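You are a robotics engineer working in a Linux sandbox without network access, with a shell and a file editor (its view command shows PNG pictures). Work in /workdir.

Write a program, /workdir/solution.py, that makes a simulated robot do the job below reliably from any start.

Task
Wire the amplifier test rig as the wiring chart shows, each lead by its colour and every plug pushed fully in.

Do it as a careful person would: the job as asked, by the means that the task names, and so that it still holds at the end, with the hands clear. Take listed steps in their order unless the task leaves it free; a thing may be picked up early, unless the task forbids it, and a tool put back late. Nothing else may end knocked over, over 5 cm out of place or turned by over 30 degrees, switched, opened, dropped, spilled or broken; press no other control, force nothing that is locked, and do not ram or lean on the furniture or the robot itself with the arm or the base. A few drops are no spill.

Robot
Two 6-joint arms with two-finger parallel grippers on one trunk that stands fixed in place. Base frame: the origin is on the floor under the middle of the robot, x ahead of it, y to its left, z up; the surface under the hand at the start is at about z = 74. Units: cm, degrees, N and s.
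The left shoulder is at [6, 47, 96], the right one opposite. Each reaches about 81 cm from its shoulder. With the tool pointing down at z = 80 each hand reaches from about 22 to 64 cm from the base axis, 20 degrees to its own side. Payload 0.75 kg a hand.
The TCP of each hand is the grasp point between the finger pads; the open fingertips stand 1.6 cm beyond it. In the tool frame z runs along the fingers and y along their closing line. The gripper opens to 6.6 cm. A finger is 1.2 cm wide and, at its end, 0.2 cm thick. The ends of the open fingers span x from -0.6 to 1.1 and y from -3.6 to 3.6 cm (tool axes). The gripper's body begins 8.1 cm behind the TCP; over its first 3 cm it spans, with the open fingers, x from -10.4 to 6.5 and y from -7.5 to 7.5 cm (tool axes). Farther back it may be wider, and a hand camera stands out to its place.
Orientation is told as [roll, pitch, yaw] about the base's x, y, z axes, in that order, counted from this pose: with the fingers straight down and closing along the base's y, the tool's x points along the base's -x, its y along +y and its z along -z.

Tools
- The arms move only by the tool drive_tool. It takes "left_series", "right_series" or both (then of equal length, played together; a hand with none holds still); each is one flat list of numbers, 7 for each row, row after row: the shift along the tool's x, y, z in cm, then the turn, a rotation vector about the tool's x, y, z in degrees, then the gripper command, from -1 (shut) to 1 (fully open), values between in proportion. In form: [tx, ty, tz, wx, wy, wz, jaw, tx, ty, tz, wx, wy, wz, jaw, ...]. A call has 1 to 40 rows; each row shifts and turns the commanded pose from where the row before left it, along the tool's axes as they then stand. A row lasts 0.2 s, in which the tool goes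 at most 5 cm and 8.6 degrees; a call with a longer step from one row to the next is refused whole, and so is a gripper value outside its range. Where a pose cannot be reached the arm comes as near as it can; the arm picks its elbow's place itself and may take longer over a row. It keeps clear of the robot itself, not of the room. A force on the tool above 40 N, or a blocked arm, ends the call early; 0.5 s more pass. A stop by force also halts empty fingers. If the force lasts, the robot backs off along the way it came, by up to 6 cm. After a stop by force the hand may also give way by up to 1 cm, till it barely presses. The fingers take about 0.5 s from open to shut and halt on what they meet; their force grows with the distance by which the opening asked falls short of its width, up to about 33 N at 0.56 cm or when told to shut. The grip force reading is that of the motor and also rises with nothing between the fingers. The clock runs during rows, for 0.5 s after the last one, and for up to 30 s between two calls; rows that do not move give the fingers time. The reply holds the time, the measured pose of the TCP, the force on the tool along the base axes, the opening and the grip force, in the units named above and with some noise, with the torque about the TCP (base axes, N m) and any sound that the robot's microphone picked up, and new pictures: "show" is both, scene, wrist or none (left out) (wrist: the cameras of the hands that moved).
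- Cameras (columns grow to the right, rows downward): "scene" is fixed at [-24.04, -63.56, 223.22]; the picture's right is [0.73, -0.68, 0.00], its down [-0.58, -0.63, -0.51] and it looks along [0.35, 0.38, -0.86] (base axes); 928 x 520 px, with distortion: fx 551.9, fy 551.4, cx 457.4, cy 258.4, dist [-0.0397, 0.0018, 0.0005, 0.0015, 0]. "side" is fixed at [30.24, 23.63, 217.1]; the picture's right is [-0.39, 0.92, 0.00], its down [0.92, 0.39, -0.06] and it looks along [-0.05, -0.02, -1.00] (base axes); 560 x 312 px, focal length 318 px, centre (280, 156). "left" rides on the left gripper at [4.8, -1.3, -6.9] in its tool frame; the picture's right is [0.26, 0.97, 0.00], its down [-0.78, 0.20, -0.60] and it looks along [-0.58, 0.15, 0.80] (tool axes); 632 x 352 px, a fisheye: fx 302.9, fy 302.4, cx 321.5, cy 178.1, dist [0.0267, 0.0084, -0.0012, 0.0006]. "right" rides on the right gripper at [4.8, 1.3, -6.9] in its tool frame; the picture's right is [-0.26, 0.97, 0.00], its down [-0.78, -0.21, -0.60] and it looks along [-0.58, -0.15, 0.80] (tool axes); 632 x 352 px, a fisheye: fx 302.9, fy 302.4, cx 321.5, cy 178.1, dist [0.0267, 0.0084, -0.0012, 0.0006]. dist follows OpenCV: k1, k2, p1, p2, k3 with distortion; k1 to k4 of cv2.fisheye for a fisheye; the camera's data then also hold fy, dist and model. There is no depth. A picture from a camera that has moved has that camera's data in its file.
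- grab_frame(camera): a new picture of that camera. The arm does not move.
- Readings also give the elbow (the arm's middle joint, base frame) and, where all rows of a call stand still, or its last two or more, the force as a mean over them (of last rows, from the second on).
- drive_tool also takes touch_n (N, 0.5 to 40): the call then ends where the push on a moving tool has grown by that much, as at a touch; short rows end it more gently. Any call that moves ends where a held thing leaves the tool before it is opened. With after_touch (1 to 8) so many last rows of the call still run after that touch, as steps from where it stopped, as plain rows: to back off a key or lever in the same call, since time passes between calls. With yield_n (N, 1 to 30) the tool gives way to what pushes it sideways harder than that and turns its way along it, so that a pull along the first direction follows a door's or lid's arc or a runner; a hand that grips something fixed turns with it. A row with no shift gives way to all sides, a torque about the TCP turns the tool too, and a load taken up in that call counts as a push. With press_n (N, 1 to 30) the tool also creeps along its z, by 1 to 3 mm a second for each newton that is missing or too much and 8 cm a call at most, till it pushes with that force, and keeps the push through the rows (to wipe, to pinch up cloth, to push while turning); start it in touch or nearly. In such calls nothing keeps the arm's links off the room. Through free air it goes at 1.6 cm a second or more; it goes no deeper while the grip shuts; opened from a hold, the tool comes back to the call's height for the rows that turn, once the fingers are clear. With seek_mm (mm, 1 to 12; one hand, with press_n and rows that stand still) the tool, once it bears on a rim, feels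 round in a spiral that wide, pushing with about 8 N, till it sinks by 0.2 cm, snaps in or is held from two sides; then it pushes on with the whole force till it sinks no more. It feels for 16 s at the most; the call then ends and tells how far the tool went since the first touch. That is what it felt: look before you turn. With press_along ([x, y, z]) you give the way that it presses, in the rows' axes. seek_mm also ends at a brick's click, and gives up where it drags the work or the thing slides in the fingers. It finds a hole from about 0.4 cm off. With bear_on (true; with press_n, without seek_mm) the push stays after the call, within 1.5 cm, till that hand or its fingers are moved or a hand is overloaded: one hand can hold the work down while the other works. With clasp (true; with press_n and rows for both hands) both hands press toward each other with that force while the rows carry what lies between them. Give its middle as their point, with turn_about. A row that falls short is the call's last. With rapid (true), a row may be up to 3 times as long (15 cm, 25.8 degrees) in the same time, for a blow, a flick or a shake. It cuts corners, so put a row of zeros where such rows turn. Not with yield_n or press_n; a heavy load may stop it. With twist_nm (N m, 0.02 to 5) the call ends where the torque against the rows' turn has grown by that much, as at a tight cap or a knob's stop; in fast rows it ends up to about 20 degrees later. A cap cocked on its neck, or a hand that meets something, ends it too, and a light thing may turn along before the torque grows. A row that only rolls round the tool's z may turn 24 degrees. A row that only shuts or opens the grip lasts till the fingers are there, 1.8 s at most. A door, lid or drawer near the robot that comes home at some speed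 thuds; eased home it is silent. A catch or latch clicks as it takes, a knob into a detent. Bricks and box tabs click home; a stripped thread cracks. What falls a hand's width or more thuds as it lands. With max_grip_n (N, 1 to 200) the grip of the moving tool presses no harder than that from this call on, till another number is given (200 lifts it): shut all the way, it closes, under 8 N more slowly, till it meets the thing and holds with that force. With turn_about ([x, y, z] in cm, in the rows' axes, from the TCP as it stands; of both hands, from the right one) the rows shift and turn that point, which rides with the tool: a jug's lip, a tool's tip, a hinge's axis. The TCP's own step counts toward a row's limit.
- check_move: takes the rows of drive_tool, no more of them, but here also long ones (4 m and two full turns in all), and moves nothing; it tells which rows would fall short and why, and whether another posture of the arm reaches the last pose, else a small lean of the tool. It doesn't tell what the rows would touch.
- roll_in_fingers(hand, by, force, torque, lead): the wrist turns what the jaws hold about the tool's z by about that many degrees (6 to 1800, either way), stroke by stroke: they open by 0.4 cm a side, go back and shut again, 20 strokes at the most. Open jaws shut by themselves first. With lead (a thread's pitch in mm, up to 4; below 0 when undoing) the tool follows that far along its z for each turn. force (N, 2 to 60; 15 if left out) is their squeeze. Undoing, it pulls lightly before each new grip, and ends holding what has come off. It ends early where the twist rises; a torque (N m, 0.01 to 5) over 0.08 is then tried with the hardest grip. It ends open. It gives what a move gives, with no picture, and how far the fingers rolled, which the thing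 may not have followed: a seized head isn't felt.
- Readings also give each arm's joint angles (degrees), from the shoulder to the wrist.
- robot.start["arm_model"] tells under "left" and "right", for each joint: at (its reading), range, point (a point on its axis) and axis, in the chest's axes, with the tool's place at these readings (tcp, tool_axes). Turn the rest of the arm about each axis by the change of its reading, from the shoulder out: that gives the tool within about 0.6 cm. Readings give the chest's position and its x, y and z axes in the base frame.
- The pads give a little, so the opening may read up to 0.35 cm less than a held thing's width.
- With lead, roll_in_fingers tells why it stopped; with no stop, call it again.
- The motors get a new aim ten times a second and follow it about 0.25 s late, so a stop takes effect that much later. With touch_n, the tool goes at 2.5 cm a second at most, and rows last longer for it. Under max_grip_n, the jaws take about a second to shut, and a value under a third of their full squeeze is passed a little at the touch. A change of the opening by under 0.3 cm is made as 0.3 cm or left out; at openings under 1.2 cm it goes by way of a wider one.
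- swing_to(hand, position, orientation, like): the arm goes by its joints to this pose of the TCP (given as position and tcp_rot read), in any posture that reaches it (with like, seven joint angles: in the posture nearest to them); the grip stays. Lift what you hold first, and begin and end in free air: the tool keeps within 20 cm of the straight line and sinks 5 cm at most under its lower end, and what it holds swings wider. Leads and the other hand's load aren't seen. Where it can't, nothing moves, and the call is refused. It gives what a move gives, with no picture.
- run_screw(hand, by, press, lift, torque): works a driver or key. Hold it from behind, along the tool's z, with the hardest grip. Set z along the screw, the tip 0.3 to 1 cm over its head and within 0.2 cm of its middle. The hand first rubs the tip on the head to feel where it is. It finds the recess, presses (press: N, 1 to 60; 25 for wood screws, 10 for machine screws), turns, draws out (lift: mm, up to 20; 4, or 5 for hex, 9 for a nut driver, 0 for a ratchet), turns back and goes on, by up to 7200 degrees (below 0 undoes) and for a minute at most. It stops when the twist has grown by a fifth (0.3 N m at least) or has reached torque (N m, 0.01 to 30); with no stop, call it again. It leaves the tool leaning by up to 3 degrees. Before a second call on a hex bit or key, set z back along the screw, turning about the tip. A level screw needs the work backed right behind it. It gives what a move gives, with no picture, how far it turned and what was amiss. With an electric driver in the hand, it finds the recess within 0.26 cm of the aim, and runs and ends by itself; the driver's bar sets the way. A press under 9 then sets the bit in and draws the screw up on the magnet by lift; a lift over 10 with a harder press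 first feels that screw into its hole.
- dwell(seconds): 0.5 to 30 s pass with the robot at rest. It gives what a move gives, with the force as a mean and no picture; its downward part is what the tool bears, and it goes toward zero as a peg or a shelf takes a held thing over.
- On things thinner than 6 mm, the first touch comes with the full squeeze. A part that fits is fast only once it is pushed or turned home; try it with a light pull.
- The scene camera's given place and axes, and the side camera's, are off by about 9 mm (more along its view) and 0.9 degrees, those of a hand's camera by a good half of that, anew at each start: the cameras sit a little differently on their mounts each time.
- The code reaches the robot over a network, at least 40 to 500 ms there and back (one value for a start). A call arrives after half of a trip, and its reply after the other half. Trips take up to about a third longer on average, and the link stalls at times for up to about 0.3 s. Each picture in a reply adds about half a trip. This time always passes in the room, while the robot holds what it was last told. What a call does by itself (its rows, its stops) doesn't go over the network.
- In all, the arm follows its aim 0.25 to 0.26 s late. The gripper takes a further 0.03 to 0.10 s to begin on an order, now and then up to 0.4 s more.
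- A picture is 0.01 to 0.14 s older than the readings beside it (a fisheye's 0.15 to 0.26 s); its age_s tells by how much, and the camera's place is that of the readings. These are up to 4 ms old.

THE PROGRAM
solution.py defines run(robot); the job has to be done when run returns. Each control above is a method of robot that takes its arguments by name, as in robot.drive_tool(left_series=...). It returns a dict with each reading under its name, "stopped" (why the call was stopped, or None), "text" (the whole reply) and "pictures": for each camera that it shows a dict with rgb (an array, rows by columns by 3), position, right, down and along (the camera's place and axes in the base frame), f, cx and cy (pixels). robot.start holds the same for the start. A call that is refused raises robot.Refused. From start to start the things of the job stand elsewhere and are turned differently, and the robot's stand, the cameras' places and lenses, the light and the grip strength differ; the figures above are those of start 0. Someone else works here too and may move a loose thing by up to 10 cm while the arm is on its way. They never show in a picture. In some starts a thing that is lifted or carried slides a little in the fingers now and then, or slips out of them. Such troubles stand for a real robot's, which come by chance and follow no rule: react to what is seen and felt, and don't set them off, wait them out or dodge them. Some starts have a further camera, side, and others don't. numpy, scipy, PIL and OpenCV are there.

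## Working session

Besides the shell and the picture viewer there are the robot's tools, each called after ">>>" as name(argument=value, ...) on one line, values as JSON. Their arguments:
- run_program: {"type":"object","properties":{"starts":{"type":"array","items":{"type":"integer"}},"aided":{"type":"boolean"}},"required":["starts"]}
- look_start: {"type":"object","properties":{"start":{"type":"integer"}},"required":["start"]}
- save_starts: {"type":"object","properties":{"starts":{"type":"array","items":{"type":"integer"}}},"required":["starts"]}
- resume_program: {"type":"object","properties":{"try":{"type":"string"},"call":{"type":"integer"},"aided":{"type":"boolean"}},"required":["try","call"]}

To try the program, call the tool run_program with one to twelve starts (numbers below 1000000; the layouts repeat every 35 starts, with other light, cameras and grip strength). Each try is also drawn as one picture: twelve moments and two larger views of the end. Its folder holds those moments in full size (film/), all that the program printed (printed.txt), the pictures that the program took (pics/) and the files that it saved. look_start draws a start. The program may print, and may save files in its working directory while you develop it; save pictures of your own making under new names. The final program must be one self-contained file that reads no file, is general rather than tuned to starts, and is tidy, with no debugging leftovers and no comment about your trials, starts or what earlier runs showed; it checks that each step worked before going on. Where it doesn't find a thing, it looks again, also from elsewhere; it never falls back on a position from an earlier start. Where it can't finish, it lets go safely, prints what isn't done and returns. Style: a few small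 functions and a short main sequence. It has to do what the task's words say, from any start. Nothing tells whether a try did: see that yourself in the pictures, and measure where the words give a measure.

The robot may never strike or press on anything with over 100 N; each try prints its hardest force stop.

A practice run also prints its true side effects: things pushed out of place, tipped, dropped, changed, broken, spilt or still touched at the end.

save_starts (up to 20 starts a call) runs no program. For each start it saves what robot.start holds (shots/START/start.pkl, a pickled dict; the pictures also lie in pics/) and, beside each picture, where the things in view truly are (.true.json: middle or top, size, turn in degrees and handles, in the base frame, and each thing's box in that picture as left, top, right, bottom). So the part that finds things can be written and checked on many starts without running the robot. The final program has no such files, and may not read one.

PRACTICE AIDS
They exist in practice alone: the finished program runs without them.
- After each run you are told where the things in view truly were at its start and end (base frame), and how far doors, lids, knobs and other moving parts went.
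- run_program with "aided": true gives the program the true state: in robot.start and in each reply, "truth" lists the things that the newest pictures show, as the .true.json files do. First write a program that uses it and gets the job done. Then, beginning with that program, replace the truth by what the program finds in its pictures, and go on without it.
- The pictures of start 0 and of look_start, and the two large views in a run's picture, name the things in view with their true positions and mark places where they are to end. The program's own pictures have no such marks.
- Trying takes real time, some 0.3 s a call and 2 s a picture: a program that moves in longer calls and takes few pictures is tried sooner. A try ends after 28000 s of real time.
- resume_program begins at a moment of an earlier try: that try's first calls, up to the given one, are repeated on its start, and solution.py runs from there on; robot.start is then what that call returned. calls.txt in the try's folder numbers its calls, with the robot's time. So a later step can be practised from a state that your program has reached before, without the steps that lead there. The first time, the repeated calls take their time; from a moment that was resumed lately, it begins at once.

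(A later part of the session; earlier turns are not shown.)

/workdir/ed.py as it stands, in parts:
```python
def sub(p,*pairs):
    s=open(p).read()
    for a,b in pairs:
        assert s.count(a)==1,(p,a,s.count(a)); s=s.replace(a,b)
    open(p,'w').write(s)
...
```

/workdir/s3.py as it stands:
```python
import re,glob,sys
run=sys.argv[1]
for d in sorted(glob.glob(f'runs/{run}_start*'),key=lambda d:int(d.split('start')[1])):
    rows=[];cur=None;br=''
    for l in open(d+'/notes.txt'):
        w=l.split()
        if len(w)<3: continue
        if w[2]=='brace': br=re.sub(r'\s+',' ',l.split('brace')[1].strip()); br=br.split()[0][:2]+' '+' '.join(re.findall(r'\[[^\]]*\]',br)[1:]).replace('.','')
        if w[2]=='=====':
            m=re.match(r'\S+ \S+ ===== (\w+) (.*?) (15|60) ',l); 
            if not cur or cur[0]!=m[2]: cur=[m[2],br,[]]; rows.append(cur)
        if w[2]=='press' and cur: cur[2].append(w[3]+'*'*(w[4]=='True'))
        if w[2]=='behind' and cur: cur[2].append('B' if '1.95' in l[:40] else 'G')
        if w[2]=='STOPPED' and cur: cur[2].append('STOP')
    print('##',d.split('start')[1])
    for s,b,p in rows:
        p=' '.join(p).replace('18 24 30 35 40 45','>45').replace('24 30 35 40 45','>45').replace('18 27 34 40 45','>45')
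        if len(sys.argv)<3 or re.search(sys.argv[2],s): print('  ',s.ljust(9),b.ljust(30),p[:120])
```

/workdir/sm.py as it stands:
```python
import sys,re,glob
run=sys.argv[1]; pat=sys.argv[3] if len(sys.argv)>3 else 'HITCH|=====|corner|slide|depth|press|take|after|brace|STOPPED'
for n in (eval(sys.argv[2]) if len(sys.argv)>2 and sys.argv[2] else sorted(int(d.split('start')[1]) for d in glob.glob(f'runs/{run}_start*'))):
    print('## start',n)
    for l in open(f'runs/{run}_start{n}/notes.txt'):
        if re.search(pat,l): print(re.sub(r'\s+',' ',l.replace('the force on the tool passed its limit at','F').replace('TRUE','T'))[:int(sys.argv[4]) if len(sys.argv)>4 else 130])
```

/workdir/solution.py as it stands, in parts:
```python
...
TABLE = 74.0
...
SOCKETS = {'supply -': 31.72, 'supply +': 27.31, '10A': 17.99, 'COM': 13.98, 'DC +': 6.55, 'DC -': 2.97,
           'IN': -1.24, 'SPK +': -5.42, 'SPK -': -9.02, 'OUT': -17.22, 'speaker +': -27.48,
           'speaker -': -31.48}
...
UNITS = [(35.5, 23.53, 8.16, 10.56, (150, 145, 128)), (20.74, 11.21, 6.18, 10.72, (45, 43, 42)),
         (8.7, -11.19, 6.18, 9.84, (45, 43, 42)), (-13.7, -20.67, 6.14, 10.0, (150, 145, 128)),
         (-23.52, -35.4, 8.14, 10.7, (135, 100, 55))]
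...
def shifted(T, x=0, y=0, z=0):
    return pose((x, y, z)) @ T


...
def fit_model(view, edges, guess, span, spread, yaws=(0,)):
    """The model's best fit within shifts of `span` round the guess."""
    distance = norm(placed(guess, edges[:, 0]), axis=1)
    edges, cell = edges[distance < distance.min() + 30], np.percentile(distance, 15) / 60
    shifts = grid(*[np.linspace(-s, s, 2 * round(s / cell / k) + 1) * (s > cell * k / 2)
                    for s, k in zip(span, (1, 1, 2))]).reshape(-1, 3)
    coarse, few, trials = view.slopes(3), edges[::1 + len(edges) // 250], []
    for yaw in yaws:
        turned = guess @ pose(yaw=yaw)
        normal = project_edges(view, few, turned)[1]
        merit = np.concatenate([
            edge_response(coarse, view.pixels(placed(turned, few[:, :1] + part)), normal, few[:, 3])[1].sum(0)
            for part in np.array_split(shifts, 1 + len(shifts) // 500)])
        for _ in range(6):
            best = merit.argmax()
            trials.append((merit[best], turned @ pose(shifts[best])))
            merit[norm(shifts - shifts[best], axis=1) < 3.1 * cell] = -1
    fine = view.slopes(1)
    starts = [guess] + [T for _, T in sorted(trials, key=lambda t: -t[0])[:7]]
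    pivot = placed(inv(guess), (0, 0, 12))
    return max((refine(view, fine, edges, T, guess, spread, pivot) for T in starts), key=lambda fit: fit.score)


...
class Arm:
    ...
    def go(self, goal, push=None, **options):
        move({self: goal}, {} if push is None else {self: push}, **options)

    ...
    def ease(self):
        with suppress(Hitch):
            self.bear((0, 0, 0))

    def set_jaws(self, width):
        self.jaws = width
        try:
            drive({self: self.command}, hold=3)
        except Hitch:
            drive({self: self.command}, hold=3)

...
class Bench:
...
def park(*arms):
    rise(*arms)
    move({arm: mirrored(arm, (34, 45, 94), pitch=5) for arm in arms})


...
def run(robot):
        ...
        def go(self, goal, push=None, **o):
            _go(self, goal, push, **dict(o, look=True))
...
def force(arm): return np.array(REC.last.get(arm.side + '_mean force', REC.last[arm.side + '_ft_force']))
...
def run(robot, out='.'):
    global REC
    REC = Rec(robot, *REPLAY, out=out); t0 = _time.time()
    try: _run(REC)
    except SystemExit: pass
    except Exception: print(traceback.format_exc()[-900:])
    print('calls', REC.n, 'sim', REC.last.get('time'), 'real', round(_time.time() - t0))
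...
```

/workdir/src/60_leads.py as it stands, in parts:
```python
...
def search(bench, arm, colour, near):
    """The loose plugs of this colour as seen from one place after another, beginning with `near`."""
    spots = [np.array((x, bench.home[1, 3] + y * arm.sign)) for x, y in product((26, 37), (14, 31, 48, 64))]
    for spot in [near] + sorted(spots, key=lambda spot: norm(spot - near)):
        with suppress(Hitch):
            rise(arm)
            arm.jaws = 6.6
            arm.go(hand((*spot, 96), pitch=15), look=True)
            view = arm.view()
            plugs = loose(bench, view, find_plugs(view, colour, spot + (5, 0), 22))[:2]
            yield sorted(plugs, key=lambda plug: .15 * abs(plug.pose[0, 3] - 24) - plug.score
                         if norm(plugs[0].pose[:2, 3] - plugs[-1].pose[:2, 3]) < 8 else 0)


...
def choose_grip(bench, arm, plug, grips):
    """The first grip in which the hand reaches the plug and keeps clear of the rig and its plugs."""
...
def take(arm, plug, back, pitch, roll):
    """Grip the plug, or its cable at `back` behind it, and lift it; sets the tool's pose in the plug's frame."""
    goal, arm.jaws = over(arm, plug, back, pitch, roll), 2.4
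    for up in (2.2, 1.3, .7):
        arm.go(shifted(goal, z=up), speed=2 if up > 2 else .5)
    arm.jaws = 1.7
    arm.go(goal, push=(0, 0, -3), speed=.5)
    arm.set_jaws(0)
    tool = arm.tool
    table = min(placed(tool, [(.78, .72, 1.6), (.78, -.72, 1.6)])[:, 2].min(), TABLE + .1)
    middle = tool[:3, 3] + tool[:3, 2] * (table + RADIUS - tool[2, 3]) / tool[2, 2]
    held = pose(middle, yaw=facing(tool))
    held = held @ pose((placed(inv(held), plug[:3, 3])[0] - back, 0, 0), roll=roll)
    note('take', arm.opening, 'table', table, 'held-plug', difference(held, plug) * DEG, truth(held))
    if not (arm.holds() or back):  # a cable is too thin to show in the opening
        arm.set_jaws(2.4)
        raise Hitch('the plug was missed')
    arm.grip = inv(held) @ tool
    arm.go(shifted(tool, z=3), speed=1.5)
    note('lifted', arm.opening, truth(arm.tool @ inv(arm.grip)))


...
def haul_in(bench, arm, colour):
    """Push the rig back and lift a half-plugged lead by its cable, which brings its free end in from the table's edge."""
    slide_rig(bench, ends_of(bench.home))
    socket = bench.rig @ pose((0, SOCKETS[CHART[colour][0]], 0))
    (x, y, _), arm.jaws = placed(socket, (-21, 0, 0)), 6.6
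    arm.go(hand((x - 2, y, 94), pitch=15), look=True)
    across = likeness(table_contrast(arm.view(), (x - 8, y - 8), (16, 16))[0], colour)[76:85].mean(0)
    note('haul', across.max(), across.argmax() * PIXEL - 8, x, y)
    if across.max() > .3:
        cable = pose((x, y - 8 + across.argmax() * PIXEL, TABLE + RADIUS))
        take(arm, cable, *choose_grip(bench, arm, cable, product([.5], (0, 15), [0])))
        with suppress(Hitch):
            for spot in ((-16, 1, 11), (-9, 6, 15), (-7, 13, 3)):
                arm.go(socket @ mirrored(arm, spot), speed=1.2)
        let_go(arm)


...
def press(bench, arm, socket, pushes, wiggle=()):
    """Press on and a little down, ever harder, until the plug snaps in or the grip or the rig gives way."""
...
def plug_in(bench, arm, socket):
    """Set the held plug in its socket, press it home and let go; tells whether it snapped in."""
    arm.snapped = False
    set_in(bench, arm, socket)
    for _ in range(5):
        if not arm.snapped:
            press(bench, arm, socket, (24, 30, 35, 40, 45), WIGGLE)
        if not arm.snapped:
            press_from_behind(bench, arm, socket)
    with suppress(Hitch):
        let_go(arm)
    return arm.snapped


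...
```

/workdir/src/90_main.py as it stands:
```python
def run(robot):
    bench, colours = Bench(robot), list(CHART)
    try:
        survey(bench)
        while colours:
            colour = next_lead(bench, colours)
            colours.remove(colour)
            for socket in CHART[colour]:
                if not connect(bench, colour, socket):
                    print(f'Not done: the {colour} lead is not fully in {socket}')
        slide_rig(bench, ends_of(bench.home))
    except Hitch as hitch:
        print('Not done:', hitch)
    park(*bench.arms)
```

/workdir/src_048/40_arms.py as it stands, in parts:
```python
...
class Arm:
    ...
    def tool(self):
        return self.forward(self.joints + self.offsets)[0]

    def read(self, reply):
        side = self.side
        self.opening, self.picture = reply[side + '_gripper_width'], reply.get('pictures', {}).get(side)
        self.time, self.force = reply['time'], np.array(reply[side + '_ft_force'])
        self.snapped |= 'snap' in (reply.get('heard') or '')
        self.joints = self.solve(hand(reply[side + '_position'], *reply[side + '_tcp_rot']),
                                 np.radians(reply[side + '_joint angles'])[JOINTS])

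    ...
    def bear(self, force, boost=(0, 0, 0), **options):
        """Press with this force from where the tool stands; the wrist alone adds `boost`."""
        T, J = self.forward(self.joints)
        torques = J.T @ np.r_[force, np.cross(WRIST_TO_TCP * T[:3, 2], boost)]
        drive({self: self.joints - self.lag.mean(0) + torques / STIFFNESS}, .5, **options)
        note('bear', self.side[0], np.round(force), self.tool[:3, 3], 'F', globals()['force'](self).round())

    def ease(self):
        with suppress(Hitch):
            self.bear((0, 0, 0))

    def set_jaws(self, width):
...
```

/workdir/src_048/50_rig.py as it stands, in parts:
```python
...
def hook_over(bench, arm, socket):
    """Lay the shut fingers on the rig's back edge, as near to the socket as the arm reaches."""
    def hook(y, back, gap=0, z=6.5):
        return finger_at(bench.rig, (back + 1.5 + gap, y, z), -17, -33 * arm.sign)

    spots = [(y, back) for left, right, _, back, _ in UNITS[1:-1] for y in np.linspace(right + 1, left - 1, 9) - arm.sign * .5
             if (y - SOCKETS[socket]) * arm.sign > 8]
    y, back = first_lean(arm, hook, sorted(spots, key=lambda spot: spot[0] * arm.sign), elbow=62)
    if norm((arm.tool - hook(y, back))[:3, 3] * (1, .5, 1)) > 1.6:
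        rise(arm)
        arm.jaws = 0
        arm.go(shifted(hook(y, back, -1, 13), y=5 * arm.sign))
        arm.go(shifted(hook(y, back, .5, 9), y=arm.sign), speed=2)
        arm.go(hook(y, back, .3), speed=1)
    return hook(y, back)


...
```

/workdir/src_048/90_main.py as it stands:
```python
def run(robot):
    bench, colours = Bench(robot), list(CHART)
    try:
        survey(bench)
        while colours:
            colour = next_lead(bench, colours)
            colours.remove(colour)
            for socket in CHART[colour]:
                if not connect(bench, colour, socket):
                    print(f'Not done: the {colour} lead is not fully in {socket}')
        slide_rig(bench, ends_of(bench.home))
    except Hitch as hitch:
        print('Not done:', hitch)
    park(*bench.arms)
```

View /workdir/v/a.png

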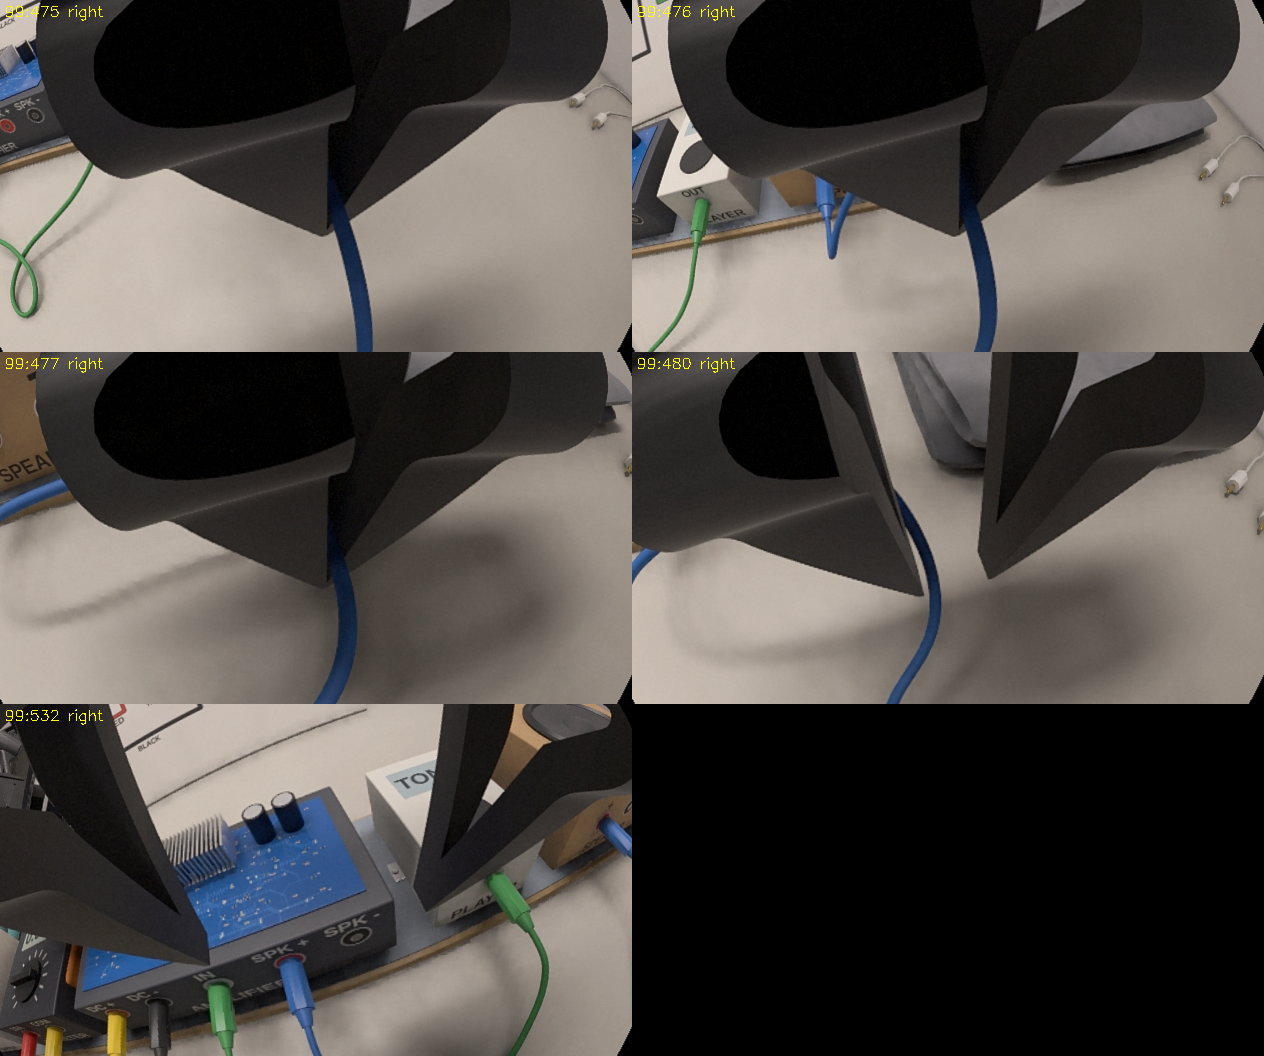

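```bash
cd /workdir; python sm.py 048 "[99]" "press|depth|behind|brace|present|before|TEXT|HITCH" 150 | awk '$1>=157 && $1<=260'; echo; python sm.py 048 "[76]" "press|depth|behind|brace|present|before|TEXT|HITCH" 150 | awk '$1>=175 && $1<=290'
```

```text
171 t315 present [ 0.06 -0.01 -0.08] lean 19.43 19.97 
175 t321 before supply - 0 0 [-4.83 0.09 -0. ] 
178 t326 press 18 False [ 0.16 -0.03 0.05] F [-14. 2. 2.] [16. 2. 22.] [11.59 -1.62 6.51] 
179 t327 depth -3.39 -3.42 False 135.39 [39.81 2.06] -0.39 
180 t329 press 24 False [0.04 0.05 0.03] F [-22. 4. 1.] [17. 3. 21.] [11.6 -1.56 6.51] 
181 t330 press 30 False [0.14 0.07 0.06] F [-26. 4. -0.] [17. 3. 22.] [11.62 -1.56 6.52] 
182 t331 press 35 False [0.38 0.05 0.08] F [-24. 2. -0.] [19. 4. 21.] [11.71 -1.57 6.52] 
183 t333 press 40 False [0.43 0.05 0.09] F [-30. 5. -4.] [19. 4. 20.] [11.73 -1.59 6.52] 
184 t334 press 45 False [0.7 0.08 0.17] F [-26. 4. -7.] [19. 4. 21.] [11.84 -1.66 6.56] 
185 t336 press 42 False [0.77 0.04 0.19] Fw [-32. 9. -7.] [20. 4. 20.] [11.87 -1.68 6.55] 
186 t337 press 42 False [1.17 0.07 0.24] Fw [-21. 3. -13.] [17. 2. 21.] [11.99 -1.73 6.61] 
187 t338 press 42 False [1.42 0.09 0.23] Fw [-23. 0. -6.] [17. 1. 20.] [12.01 -1.76 6.59] 
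189 t341 depth -3.20 -3.36 False 134.06 [40.31 2.07] -1.64 
196 t353 behind (1.95, 0) 0.57 [-1.93 0.06 -0.05] [40.22 2.08] -1.84 
196 t353 brace 32.46 [ 0.2 -0.72 0.07] [16. 0. 22.] [64. 22. 30.] 18.00 
197 t354 press 18 False [0.05 0.01 0.04] F [-13. 1. -0.] [17. 1. 21.] [11.57 -1.49 6.58] 
198 t356 press 27 False [0.15 0.01 0.07] F [-21. 4. 0.] [18. 2. 21.] [11.62 -1.52 6.56] 
199 t357 press 34 False [ 0.33 -0.02 0.17] F [-26. 3. 1.] [20. 3. 21.] [11.69 -1.56 6.58] 
200 t359 press 40 False [ 0.41 -0.03 0.16] F [-29. 5. -2.] [21. 4. 19.] [11.72 -1.58 6.58] 
201 t360 press 45 False [ 0.81 -0.02 0.25] F [-21. 5. -9.] [20. 2. 21.] [11.88 -1.64 6.59] 
202 t362 press 42 False [ 0.88 -0.03 0.26] Fw [-29. 10. -9.] [21. 2. 20.] [11.9 -1.67 6.58] 
203 t363 press 42 False [ 1.09 -0.02 0.31] Fw [-24. 5. -11.] [21. 3. 21.] [11.93 -1.7 6.61] 
204 t364 press 42 False [1.3 0.04 0.26] Fw [-19. -0. -9.] [21. 2. 21.] [11.95 -1.72 6.6 ] 
205 t366 press 42 False [1.35 0.07 0.23] Fw [-26. 5. -4.] [22. 3. 19.] [11.96 -1.74 6.58] 
212 t377 behind (0, 0) 1.03 [ 0.15 -0.06 0.1 ] [40.76 2.09] -3.16 
213 t379 press 24 False [ 0.07 -0.02 0.05] F [-23. 5. -2.] [21. 2. 21.] [11.37 -1.52 6.59] 
214 t380 press 30 False [ 0.11 -0.01 0.07] F [-27. 5. -1.] [22. 3. 21.] [11.39 -1.52 6.59] 
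215 t382 press 35 False [ 0.17 -0.02 0.08] F [-28. 5. -2.] [22. 2. 21.] [11.42 -1.53 6.58] 
216 t383 press 40 False [ 0.4 -0.03 0.17] F [-25. 5. -7.] [21. 1. 22.] [11.52 -1.6 6.61] 
217 t384 press 45 False [ 0.46 -0.02 0.17] F [-30. 5. -7.] [22. 2. 20.] [11.53 -1.61 6.6 ] 
218 t386 press 42 False [ 0.7 -0.03 0.21] Fw [-26. 9. -13.] [21. 1. 21.] [11.6 -1.64 6.62] 
219 t387 press 42 False [1.17 0.01 0.34] Fw [-21. 5. -17.] [22. 1. 21.] [11.74 -1.69 6.69] 
220 t389 press 42 False [1.37 0. 0.29] Fw [-27. 4. -11.] [23. 2. 21.] [11.75 -1.72 6.67] 
222 t392 depth -3.06 -3.36 False 128.89 [41.23 2.01] -4.70 
229 t402 behind (1.95, 0) 0.51 [-2.11 -0.11 0.01] [41.16 2.01] -4.81 
229 t402 brace 32.46 [-0.02 -0.57 0.15] [20. 0. 22.] [64. 22. 30.] 18.00 
230 t404 press 18 False [0.12 0.03 0.05] F [-14. 2. 0.] [22. 1. 21.] [11.38 -1.34 6.65] 
231 t406 press 27 False [0.16 0.05 0.07] F [-23. 5. 0.] [22. 1. 20.] [11.39 -1.36 6.65] 
232 t407 press 34 False [0.25 0.09 0.1 ] F [-25. 4. 1.] [23. 2. 21.] [11.43 -1.39 6.66] 
233 t409 press 40 False [0.49 0.06 0.2 ] F [-23. 4. -3.] [24. 2. 20.] [11.52 -1.44 6.67] 
234 t410 press 45 False [0.57 0.06 0.23] F [-30. 7. -3.] [25. 3. 19.] [11.56 -1.46 6.66] 
235 t412 press 42 False [0.87 0.03 0.3 ] Fw [-22. 8. -12.] [23. 1. 21.] [11.65 -1.5 6.69] 
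236 t413 press 42 False [0.92 0.03 0.29] Fw [-24. 4. -11.] [24. 1. 20.] [11.67 -1.51 6.69] 
237 t415 press 42 False [1.16 0.09 0.28] Fw [-21. 2. -8.] [23. 1. 20.] [11.72 -1.53 6.67] 
238 t416 press 42 False [1.2 0.09 0.25] Fw [-25. 6. -4.] [24. 2. 19.] [11.73 -1.54 6.65] 
245 t427 behind (0, 0) 1.03 [-0.12 -0.04 -0.1 ] [41.6 2.04] -5.86 
246 t429 press 24 False [ 0.12 -0.01 0.06] F [-16. 2. 2.] [22. 1. 19.] [11.32 -1.4 6.66] 
247 t431 press 30 False [ 0.17 -0.02 0.07] F [-27. 5. 0.] [22. 0. 19.] [11.31 -1.42 6.66] 
248 t432 press 35 False [ 0.27 -0.03 0.09] F [-28. 6. -3.] [20. -1. 21.] [11.31 -1.42 6.66] 
249 t433 press 40 False [ 0.46 -0.05 0.12] F [-28. 6. -4.] [22. -0. 20.] [11.34 -1.44 6.67] 
250 t435 press 45 False [ 0.55 -0.09 0.13] F [-31. 7. -2.] [23. 1. 19.] [11.37 -1.45 6.67] 
251 t436 press 42 False [ 0.76 -0.09 0.14] Fw [-25. 9. -6.] [22. 0. 20.] [11.43 -1.5 6.67] 
252 t438 press 42 False [ 0.96 -0.11 0.19] Fw [-28. 5. -9.] [24. 1. 20.] [11.5 -1.53 6.69] 
253 t439 press 42 False [ 1.2 -0.1 0.16] Fw [-24. 3. -7.] [23. 0. 19.] [11.55 -1.56 6.67] 
254 t440 press 42 False [ 1.35 -0.14 0.16] Fw [-26. 8. 0.] [23. -0. 18.] [11.57 -1.58 6.66] 
255 t442 TEXT heard: snap 
256 t444 depth -3.01 -2.92 True 125.92 [41.98 1.92] -7.09 

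177 t324 brace 32.46 [ 0.49 -0.88 -0.41] [25. 12. 14.] [65. 18. 33.] 18.00 
192 t354 present [ 0.05 0.01 -0.03] lean 19.49 20.39 
196 t360 before supply - 0 0 [-4.9 0.07 0.11] 
199 t365 press 18 False [ 0.07 -0.02 0.06] F [-18. 5. 5.] [14. 2. 13.] [11.98 -1.52 6.08] 
200 t366 depth -3.42 -3.31 False 139.90 [37.91 2.44] -0.32 
201 t368 press 24 False [0.06 0. 0.03] F [-21. 7. 2.] [15. 3. 12.] [11.9 -1.55 6.05] 
202 t369 press 30 False [ 0.27 -0.03 0.12] F [-24. 7. -0.] [15. 2. 13.] [11.99 -1.62 6.05] 
203 t371 press 35 False [0.62 0. 0.2 ] F [-26. 6. -0.] [16. 3. 12.] [12.09 -1.67 6.09] 
204 t372 press 40 False [ 0.72 -0.02 0.22] F [-26. 5. -3.] [17. 3. 11.] [12.12 -1.69 6.09] 
205 t374 press 45 False [1.02 0.01 0.26] F [-22. 6. -8.] [17. 3. 12.] [12.2 -1.75 6.12] 
206 t375 press 42 False [1.22 0.05 0.3 ] Fw [-24. 9. -8.] [18. 4. 12.] [12.28 -1.81 6.1 ] 
207 t376 press 42 False [1.45 0.08 0.34] Fw [-22. 4. -11.] [19. 4. 11.] [12.36 -1.81 6.13] 
209 t380 depth -3.26 -3.10 False 138.59 [38.4 2.43] -1.59 
216 t392 behind (1.95, 0) 0.47 [-1.99 -0.03 -0.02] [38.29 2.43] -1.61 
217 t394 brace 32.46 [ 0.51 -0.8 -0.42] [17. 4. 15.] [65. 18. 33.] 22.00 
218 t395 press 18 False [ 0.07 -0.01 0.03] F [-15. -0. -0.] [20. 6. 15.] [11.88 -1.55 6.06] 
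219 t397 press 27 False [ 0.14 -0. 0.04] F [-24. 2. 3.] [22. 7. 14.] [11.91 -1.58 6.06] 
220 t398 press 34 False [0.49 0.03 0.13] F [-25. -1. -2.] [21. 5. 16.] [11.99 -1.68 6.06] 
221 t400 press 40 False [0.55 0.06 0.11] F [-31. -0. 0.] [22. 7. 15.] [12.03 -1.7 6.05] 
222 t401 press 45 False [1.1 0.12 0.19] F [-23. -3. -7.] [23. 6. 15.] [12.14 -1.78 6.09] 
223 t403 press 42 False [1.21 0.12 0.18] Fw [-29. 3. -5.] [19. 4. 15.] [12.2 -1.8 6.07] 
224 t404 press 42 False [1.81 0.21 0.3 ] Fw [-22. -3. -12.] [27. 9. 16.] [12.29 -1.88 6.12] 
231 t416 behind (0, 0) 1.04 [-0.02 -0.15 -0.07] [38.87 2.56] -3.35 
232 t418 press 24 False [0.11 0.02 0.06] F [-19. 2. -0.] [22. 4. 15.] [11.69 -1.69 6.05] 
233 t420 press 30 False [0.15 0.04 0.07] F [-25. 3. -2.] [22. 5. 15.] [11.7 -1.7 6.04] 
234 t421 press 35 False [0.22 0.04 0.1 ] F [-27. 5. -3.] [22. 4. 16.] [11.73 -1.72 6.06] 
235 t422 press 40 False [0.43 0.03 0.18] F [-25. 5. -9.] [22. 4. 16.] [11.79 -1.76 6.08] 
236 t424 press 45 False [0.5 0.04 0.17] F [-33. 7. -8.] [22. 5. 15.] [11.79 -1.77 6.09] 
237 t425 press 42 False [0.82 0.04 0.25] Fw [-26. 9. -12.] [23. 4. 16.] [11.92 -1.8 6.09] 
238 t427 press 42 False [1.07 0.06 0.31] Fw [-25. 5. -13.] [24. 5. 16.] [12. -1.83 6.15] 
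239 t428 press 42 False [1.28 0.1 0.31] Fw [-24. 1. -11.] [24. 5. 15.] [12.03 -1.86 6.12] 
240 t430 press 42 False [1.42 0.08 0.22] Fw [-24. 6. -9.] [23. 4. 15.] [12.03 -1.88 6.1 ] 
242 t433 depth -3.31 -3.18 False 133.51 [39.17 2.53] -5.36 
249 t444 behind (1.95, 0) 0.47 [-1.91 0.09 -0.04] [39.18 2.53] -5.34 
249 t444 brace 32.46 [ 0.37 -0.7 -0.41] [23. 4. 16.] [64. 18. 33.] 22.00 
250 t446 press 18 False [ 0.04 -0.04 0.01] F [-13. 3. 1.] [24. 4. 15.] [11.75 -1.47 6.1 ] 
251 t447 press 27 False [ 0.12 -0.06 0.04] F [-20. 4. -2.] [24. 4. 15.] [11.76 -1.47 6.08] 
252 t449 press 34 False [ 0.34 -0.09 0.14] F [-23. 3. -1.] [24. 3. 16.] [11.84 -1.55 6.07] 
253 t450 press 40 False [ 0.43 -0.09 0.14] F [-25. 3. -4.] [24. 4. 15.] [11.87 -1.58 6.07] 
254 t452 press 45 False [ 0.46 -0.1 0.13] F [-28. 5. -4.] [24. 4. 16.] [11.87 -1.59 6.07] 
255 t453 press 42 False [ 0.69 -0.08 0.19] Fw [-26. 13. -12.] [24. 3. 16.] [11.94 -1.64 6.1 ] 
256 t454 press 42 False [ 0.94 -0.1 0.31] Fw [-25. 8. -14.] [25. 3. 16.] [12.03 -1.68 6.13] 
257 t456 press 42 False [ 1.18 -0.08 0.32] Fw [-25. 3. -9.] [26. 4. 15.] [12.1 -1.72 6.13] 
258 t457 press 42 False [ 1.43 -0.05 0.22] Fw [-21. 5. -8.] [24. 3. 16.] [12.11 -1.75 6.1 ] 
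265 t469 behind (0, 0) 1.04 [-0.01 0.03 0.07] [39.55 2.56] -6.94 
266 t471 press 24 False [ 0.1 -0.07 0.05] F [-19. 2. -0.] [24. 2. 16.] [11.68 -1.46 6.06] 
267 t472 press 30 False [ 0.15 -0.08 0.06] F [-26. 5. -2.] [24. 2. 16.] [11.71 -1.49 6.07] 
268 t474 press 35 False [ 0.17 -0.07 0.06] F [-28. 5. -2.] [24. 2. 16.] [11.72 -1.49 6.07] 
269 t475 press 40 False [ 0.45 -0.1 0.14] F [-27. 4. -6.] [23. 1. 17.] [11.78 -1.55 6.08] 
270 t476 press 45 False [ 0.79 -0.09 0.15] F [-30. 6. -9.] [25. 2. 17.] [11.86 -1.58 6.09] 
271 t478 press 42 False [ 1.07 -0.1 0.16] Fw [-27. 11. -11.] [25. 1. 17.] [11.96 -1.62 6.08] 
272 t479 press 42 False [ 1.51 -0.09 0.3 ] Fw [-25. 6. -14.] [24. -0. 18.] [12. -1.68 6.12] 
274 t483 depth -3.24 -3.10 False 129.70 [39.92 2.55] -8.71 
281 t494 behind (1.95, 0) 0.47 [-1.93 0.09 0.02] [39.91 2.56] -8.70 
281 t494 brace 32.46 [ 0.23 -0.61 -0.42] [22. -0. 18.] [64. 17. 33.] 22.00 
282 t496 press 18 False [ 0.11 -0.04 0.04] F [-19. 5. 1.] [25. 0. 16.] [11.62 -1.39 6.07] 
283 t497 press 27 False [ 0.32 -0.08 0.09] F [-24. 5. 3.] [24. 0. 16.] [11.65 -1.41 6.06] 
284 t499 TEXT heard: snap 
284 t499 press 34 True [ 0.53 -0.11 0.17] F [-28. 8. -3.] [23. -1. 17.] [11.69 -1.44 6.06] 
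```

```bash
cd /workdir && cat > g2.py <<'EOF'
import glob,re,numpy as np,collections
W=collections.defaultdict(list)
for d in sorted(glob.glob('runs/048_start*')):
    k=0;last=None;sock=None
    for l in open(d+'/notes.txt'):
        m=re.search(r'===== (\w+) (.*?) (\d+) \[',l)
        if m: sock=m.group(2)
        m=re.search(r'press (\d+) (\w+) \[(.*?)\] (Fw?) \[(.*?)\]',l)
        if m:
            x=np.array(m.group(3).split(),float); F=np.array(m.group(5).split(),float)
            k=k+1 if m.group(4)=='Fw' else 0
            if k: W[k].append((d.split('start')[1],sock,m.group(2),round(x[0]-last[0],2),F.tolist()))
            last=x
for k in W:
    print(k,len(W[k]),'mean slide',np.mean([w[3] for w in W[k] if w[2]=='False']).round(2),[w[:2] for w in W[k] if w[2]=='True'])
print(collections.Counter((w[0],w[1]) for w in W[1]))
EOF
python g2.py; python s3.py 048 | grep -E "##|42| B "
```

```text
1 31 mean slide 0.21 [('75', 'supply -'), ('76', 'speaker +'), ('83', 'DC +'), ('99', 'supply +')]
2 23 mean slide 0.24 [('75', 'OUT'), ('93', 'speaker -'), ('98', '10A')]
3 16 mean slide 0.14 [('102', 'DC +'), ('82', 'COM')]
4 11 mean slide 0.09 [('102', 'speaker +')]
Counter({('76', 'supply -'): 5, ('99', 'supply -'): 5, ('86', 'supply +'): 2, ('101', 'COM'): 1, ('102', 'DC +'): 1, ('102', 'speaker +'): 1, ('75', 'supply -'): 1, ('75', 'OUT'): 1, ('75', 'SPK +'): 1, ('75', 'speaker -'): 1, ('76', 'speaker +'): 1, ('82', 'COM'): 1, ('82', 'supply -'): 1, ('83', 'DC +'): 1, ('86', 'speaker +'): 1, ('93', 'speaker -'): 1, ('97', 'SPK +'): 1, ('98', '10A'): 1, ('98', 'supply +'): 1, ('98', 'speaker -'): 1, ('99', 'supply +'): 1, ('99', 'speaker -'): 1})
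## 75
   supply -  27 [18 5 22] [62 19 32]        18 27 >45 42*
   DC -      8. [23 10 16] [86 36 23]       18 27 >45 STOP B 18 27 34 40*
   OUT       17 [ 6 2 16] [63 23 29]        >45 42 42*
   SPK +     8. [14 -2 21] [67 22 27]       >45 42 42 42 42 B 18 27*
   speaker - 29 [20 -4 26] [67 22 27]       18 27 >45 42 42 42 42 B 18 27 34*
## 76
   supply -  32 [25 12 14] [65 18 33]       >45 42 42 B >45 42 42 G >45 42 42 42 42 B >45 42 42 42 42 G >45 42 42 B 18 27 34*
   speaker + 23 [ 23 -14 13] [64 19 30]     >45 42*
## 82
   COM       10 [11 4 17] [67 19 28]        18 27 >45 42 42 42*
   supply -  25 [23 14 22] [63 14 30]       >45 42 42 42 B 18 27*
## 83
   DC +      9. [15 4 16] [82 38 24]        >45 42*
## 86
   supply +  23 [12 3 13] [64 20 30]        18 27 >45 42 B >45 42 42 G 24 30 35 40*
   speaker + 27 [ 23 -17 11] [66 20 27]     >45 42 42 42 42 B STOP 18 27 34*
## 93
   speaker - 20 [ 17 -14 3] [62 14 31]      >45 42 42*
## 97
   SPK +     8. [ 8 0 13] [95 46 20]        >45 42 42 42 42 B 18 27 34 40*
## 98
   10A       14 [12 4 15] [66 21 30]        18 27 >45 42 42* STOP
   supply +  23 [ 9 1 10] [66 21 31]        18 27 >45 B >45 42 G 24 30 35 40*
   speaker - 31 [13 -4 14] [67 25 28]       >45 42 B 18 27*
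## 99
   supply +  28 [17 4 22] [64 23 30]        >45 42*
   supply -  32 [16 2 23] [64 23 30]        >45 42 42 42 B >45 42 42 42 42 G >45 42 42 42 B >45 42 42 42 42 G >45 42 42 42 42
   speaker - 27 [ 20 -13 13] [68 17 26]     >45 42 B 18 27*
## 101
   COM       10 [15 4 17] [64 19 29]        18 27 >45 42 42 42 42 B 18 27*
## 102
   DC +      11 [14 2 21] [68 22 29]        18 27 >45 42 42 42*
   speaker + 19 [ 24 -18 13] [67 21 30]     >45 42 42 42 42*
## 104
   IN        8. [10 1 14] [92 42 20]        18 24 30 35 40*
```

```bash
cd /workdir && cat > /tmp/e.py <<'EOF'
from ed import *
sub('src/60_leads.py',
('''    arm.go(goal, push=(0, 0, -3), speed=.5)
    arm.set_jaws(0)
''','''    arm.go(goal, push=(0, 0, -3), speed=.5)
    if arm.force[2] > 13:
        arm.ease()
    arm.set_jaws(0)
'''),
('''        take(arm, cable, *choose_grip(bench, arm, cable, product([.5], (0, 15), [0])))
        with suppress(Hitch):
            for spot''','''        with suppress(Hitch):
            take(arm, cable, *choose_grip(bench, arm, cable, [(.5, 0, 0), (.5, 15, 0)]))
            for spot'''),
('''    """Push the rig back and lift a half-plugged lead by its cable, which brings its free end in from the table's edge."""
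''','''    """Bring a lead's free end in from the table's edge: push the rig back and lift the lead by its cable."""
'''),
('''    for _ in range(5):
        if not arm.snapped:
            press(bench''','''    for _ in range(6):
        if not arm.snapped:
            press(bench'''))
sub('src/90_main.py',
('''    park(*bench.arms)''','''    with suppress(Hitch):
        park(*bench.arms)'''))
EOF
PYTHONPATH=. python /tmp/e.py && cat fake.py | head -40; LIMIT="(1450, 60)" python build.py && timeout 500 python fake.py | tail -5; python build.py final && python -m pyflakes solution.py; grep -n "note(\|DEG\|truth\|force(arm" solution.py; awk 'length>125' solution.py
```

```text
"""Run solution.py against an ideal arm that replays pictures: catches slips of the pen only."""
import sys,os,pickle
os.makedirs('/tmp/rp',exist_ok=True)
exec(open('/workdir/solution.py').read())
from lg import log
L=log('runs/046_start58')
REC=Rec(None,'/workdir/runs/046_start58',5000,out='/tmp/rp')
class R:
    Refused=ValueError; start=L[0][2]; i=379
    def drive_tool(s,**k):
        r=dict(L[s.i][2]); 
        if k.get('show')=='wrist': r['pictures']=L[s.j][2]['pictures']
        print('drive',{a:len(b)//7 for a,b in k.items() if a!='show'},k['show']); return r
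    def check_move(s,**k): return {'text':'in reach'}
    def swing_to(s,**k): return L[s.i][2]
r=R(); b=Bench(r); b.home=b.rig=pose((37.5,6,74),yaw=-1.7)
l,a=b.arms
for arm in b.arms:
    p=L[0][2]['pictures'][arm.side]; cam=pose(p['position']); cam[:3,:3]=np.transpose([p[k] for k in('right','down','along')]); arm.mount=inv(arm.tool)@cam
    arm.read(L[379][2]); arm.command=arm.joints
r.j=381; a.grip=gripping(-15); l.braced=14
press(b,a,'IN',(40,45),WIGGLE)
try: press_from_behind(b,a,'IN')
except Hitch as h: print(h)
put_down(b,a,'green')
r.j=167; print(next_lead(b,['black','green']))
1314 lines
drive {'right_series': 4} none
drive {'right_series': 4} none
drive {'left_series': 5} none
drive {'left_series': 16} wrist
black
1226 lines
    low = {arm: shifted(arm.tool, z=TABLE + height - arm.tool[2, 3]) for arm in arms if arm.tool[2, 3] < TABLE + height - 1.5}
    spots = [(y, back) for left, right, _, back, _ in UNITS[1:-1] for y in np.linspace(right + 1, left - 1, 9) - arm.sign * .5
python3.13: No module named pyflakes
```

```bash
cd /workdir && cat > /tmp/e.py <<'EOF'
from ed import *
sub('src/40_arms.py',
('''    low = {arm: shifted(arm.tool, z=TABLE + height - arm.tool[2, 3]) for arm in arms if arm.tool[2, 3] < TABLE + height - 1.5}
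''','''    ways = {arm: TABLE + height - arm.tool[2, 3] for arm in arms}
    low = {arm: shifted(arm.tool, z=way) for arm, way in ways.items() if way > 1.5}
'''))
sub('src/50_rig.py',
('''    spots = [(y, back) for left, right, _, back, _ in UNITS[1:-1] for y in np.linspace(right + 1, left - 1, 9) - arm.sign * .5
             if (y - SOCKETS[socket]) * arm.sign > 8]
''','''    spots = [(y, back) for left, right, _, back, _ in UNITS[1:-1]
             for y in np.linspace(right + 1, left - 1, 9) - arm.sign * .5 if (y - SOCKETS[socket]) * arm.sign > 8]
'''))
EOF
PYTHONPATH=. python /tmp/e.py
# replay check of the tidied source against a recorded try, then the final build
python build.py 048_start97 9999 && python -c "
exec(open('solution.py').read()); run(None,'/tmp/rp')" && grep -n -m3 DIFFERS /tmp/rp/notes.txt
python build.py final && python - <<'EOF'
import dis,builtins,types,ast
src=open('/workdir/solution.py').read(); g={}; exec(src,g)
used=set()
def walk(c):
    for i in dis.get_instructions(c):
        if i.opname in('LOAD_GLOBAL','LOAD_NAME'): used.add(i.argval)
    for k in c.co_consts:
        if isinstance(k,types.CodeType): walk(k)
walk(compile(src,'s','exec'))
print('undefined',[n for n in used if n not in g and not hasattr(builtins,n)])
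print('unused',[n for n in g if n not in used and n!='__builtins__'])
EOF
tail -3 runs/045_start10/times.txt; tail -1 runs/045_start10/printed.txt
```

```text
1315 lines
Traceback (most recent call last):
  File "<string>", line 1310, in run
  File "<string>", line 1245, in run
  File "<string>", line 1222, in connect
  File "<string>", line 1175, in plug_in
  File "<string>", line 1125, in set_in
  File "<string>", line 1082, in present
  File "<string>", line 361, in seen_grip
  File "<string>", line 115, in __init__
TypeError: 'NoneType' object is not subscriptable

calls 72 sim 159.8 real 12
138:66 t146 REPLAY DIFFERS
140:67 t148 REPLAY DIFFERS
142:68 t150 REPLAY DIFFERS
1227 lines
undefined []
unused ['__doc__', 'run']
465 11.4 1.7 0
466 15.6 2.2 0
467 25.0 2.5 0
calls 468 sim 928.5 real 8410
```

```bash
cd /workdir && python sm.py 048 "[97]" "move|take" 170 | awk '$1>=64 && $1<=67'; grep -h "v 0.50 P" runs/048_start*/notes.txt | grep "w 1\.[5-9]" | sed 's/.*F \[\([^]]*\)\].*/\1/' | awk '{print int($3)}' | sort -n | uniq -c | tr '\n' ';'
```

```text
64 t145 move l [ 32.9 47.8 76.4 -0.2 -14.6 67.3] err [-0.02 -0.17 -0.05 -0.42 -0. -0.39] w 2.39 F [ 4. -2. 6.] lag [-0.2 -0.3 -0.3 1.2 0.2 -1.8] v 0.50 
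65 t146 move l [ 32.7 48. 75.8 0.1 -14.9 67.8] err [-0.22 0.01 0.06 -0.07 0.16 0.26] w 1.68 F [ 1. -3. 16.] lag [-0.2 -0.8 -0. 1.6 0.3 -2. ] v 0.50 P 
66 t148 take 1.03 table 74.05 held-plug [-0.11 0.04 0.05 0. 0. 0.13] 
67 t150 move l [ 32.4 48.1 78.6 1.1 -14.9 67.5] err [-0.34 0.07 -0.17 0.09 1.08 0.08] w 1.03 F [ -3. 0. -10.] lag [-0.1 1.2 0.6 0.4 0.3 -0.7] v 1.50 
      1 3;      2 4;      7 5;      9 6;      6 7;      7 8;      8 9;      9 10;     16 11;     12 12;     15 13;     10 14;     14 15;      5 16;      4 17;      7 18;      2 19;      5 20;      2 21;      3 22;      1 23;      1 25;
```

```bash
cd /workdir && cat > /tmp/e.py <<'EOF'
from ed import *
sub('src/40_arms.py',
('''    def ease(self):
        with suppress(Hitch):
            self.bear((0, 0, 0))
''','''    def ease(self, down=0):
        with suppress(Hitch):
            self.bear((0, 0, -down))
'''))
sub('src/60_leads.py',
('''    if arm.force[2] > 13:
        arm.ease()
''','''    if arm.force[2] > 14:
        arm.ease(down=3)
'''))
EOF
PYTHONPATH=. python /tmp/e.py && python build.py final && cp -r src src_052 && cp solution.py final_052.py; sed -n '/^def take/,/^# ---.*plugging/p' solution.py
```

```text
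1227 lines
def take(arm, plug, back, pitch, roll):
    """Grip the plug, or its cable at `back` behind it, and lift it; sets the tool's pose in the plug's frame."""
    goal, arm.jaws = over(arm, plug, back, pitch, roll), 2.4
    for up in (2.2, 1.3, .7):
        arm.go(shifted(goal, z=up), speed=2 if up > 2 else .5)
    arm.jaws = 1.7
    arm.go(goal, push=(0, 0, -3), speed=.5)
    if arm.force[2] > 14:
        arm.ease(down=3)
    arm.set_jaws(0)
    tool = arm.tool
    table = min(placed(tool, [(.78, .72, 1.6), (.78, -.72, 1.6)])[:, 2].min(), TABLE + .1)
    middle = tool[:3, 3] + tool[:3, 2] * (table + RADIUS - tool[2, 3]) / tool[2, 2]
    held = pose(middle, yaw=facing(tool))
    held = held @ pose((placed(inv(held), plug[:3, 3])[0] - back, 0, 0), roll=roll)
    if not (arm.holds() or back):  # a cable is too thin to show in the opening
        arm.set_jaws(2.4)
        raise Hitch('the plug was missed')
    arm.grip = inv(held) @ tool
    arm.go(shifted(tool, z=3), speed=1.5)


def let_go(arm):
    """Ease off, open a little and draw the fingers back along themselves."""
    arm.ease()
    tool, arm.grip = arm.tool, None
    arm.set_jaws(1.9)
    arm.go(tool @ pose((0, 0, -3.5)), speed=1.5)


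def resting_place(bench, arm, colour):
    """Where a plug of this lead lies well in reach, outside its first socket."""
    return bench.rig @ pose((-7.5, SOCKETS[CHART[colour][0]] + 20 * arm.sign, RADIUS))


def put_down(bench, arm, colour):
    """Lay the held plug on the table in line with its cable, to be taken anew."""
    yaw = 60 if colour in bench.plugged.values() else -90
    spot = resting_place(bench, arm, colour) @ pose((-2, 2 * arm.sign, 0), yaw=yaw * arm.sign)
    with suppress(Hitch):
        x, y, _ = placed(inv(bench.rig), arm.tool[:3, 3])
        if x > -5 and abs(y) < 38:
            arm.go(shifted(arm.tool, x=-3), speed=1)
        rise(arm, height=11)
        for up in (9, 1.5, .2):
            arm.go(shifted(spot, z=up) @ arm.grip, speed=3)
    let_go(arm)


def haul_in(bench, arm, colour):
    """Bring a lead's free end in from the table's edge: push the rig back and lift the lead by its cable."""
    slide_rig(bench, ends_of(bench.home))
    socket = bench.rig @ pose((0, SOCKETS[CHART[colour][0]], 0))
    (x, y, _), arm.jaws = placed(socket, (-21, 0, 0)), 6.6
    arm.go(hand((x - 2, y, 94), pitch=15), look=True)
    across = likeness(table_contrast(arm.view(), (x - 8, y - 8), (16, 16))[0], colour)[76:85].mean(0)
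    if across.max() > .3:
        cable = pose((x, y - 8 + across.argmax() * PIXEL, TABLE + RADIUS))
        with suppress(Hitch):
            take(arm, cable, *choose_grip(bench, arm, cable, [(.5, 0, 0), (.5, 15, 0)]))
            for spot in ((-16, 1, 11), (-9, 6, 15), (-7, 13, 3)):
                arm.go(socket @ mirrored(arm, spot), speed=1.2)
        let_go(arm)


# ---------------------------------------------------------------- plugging it in
```

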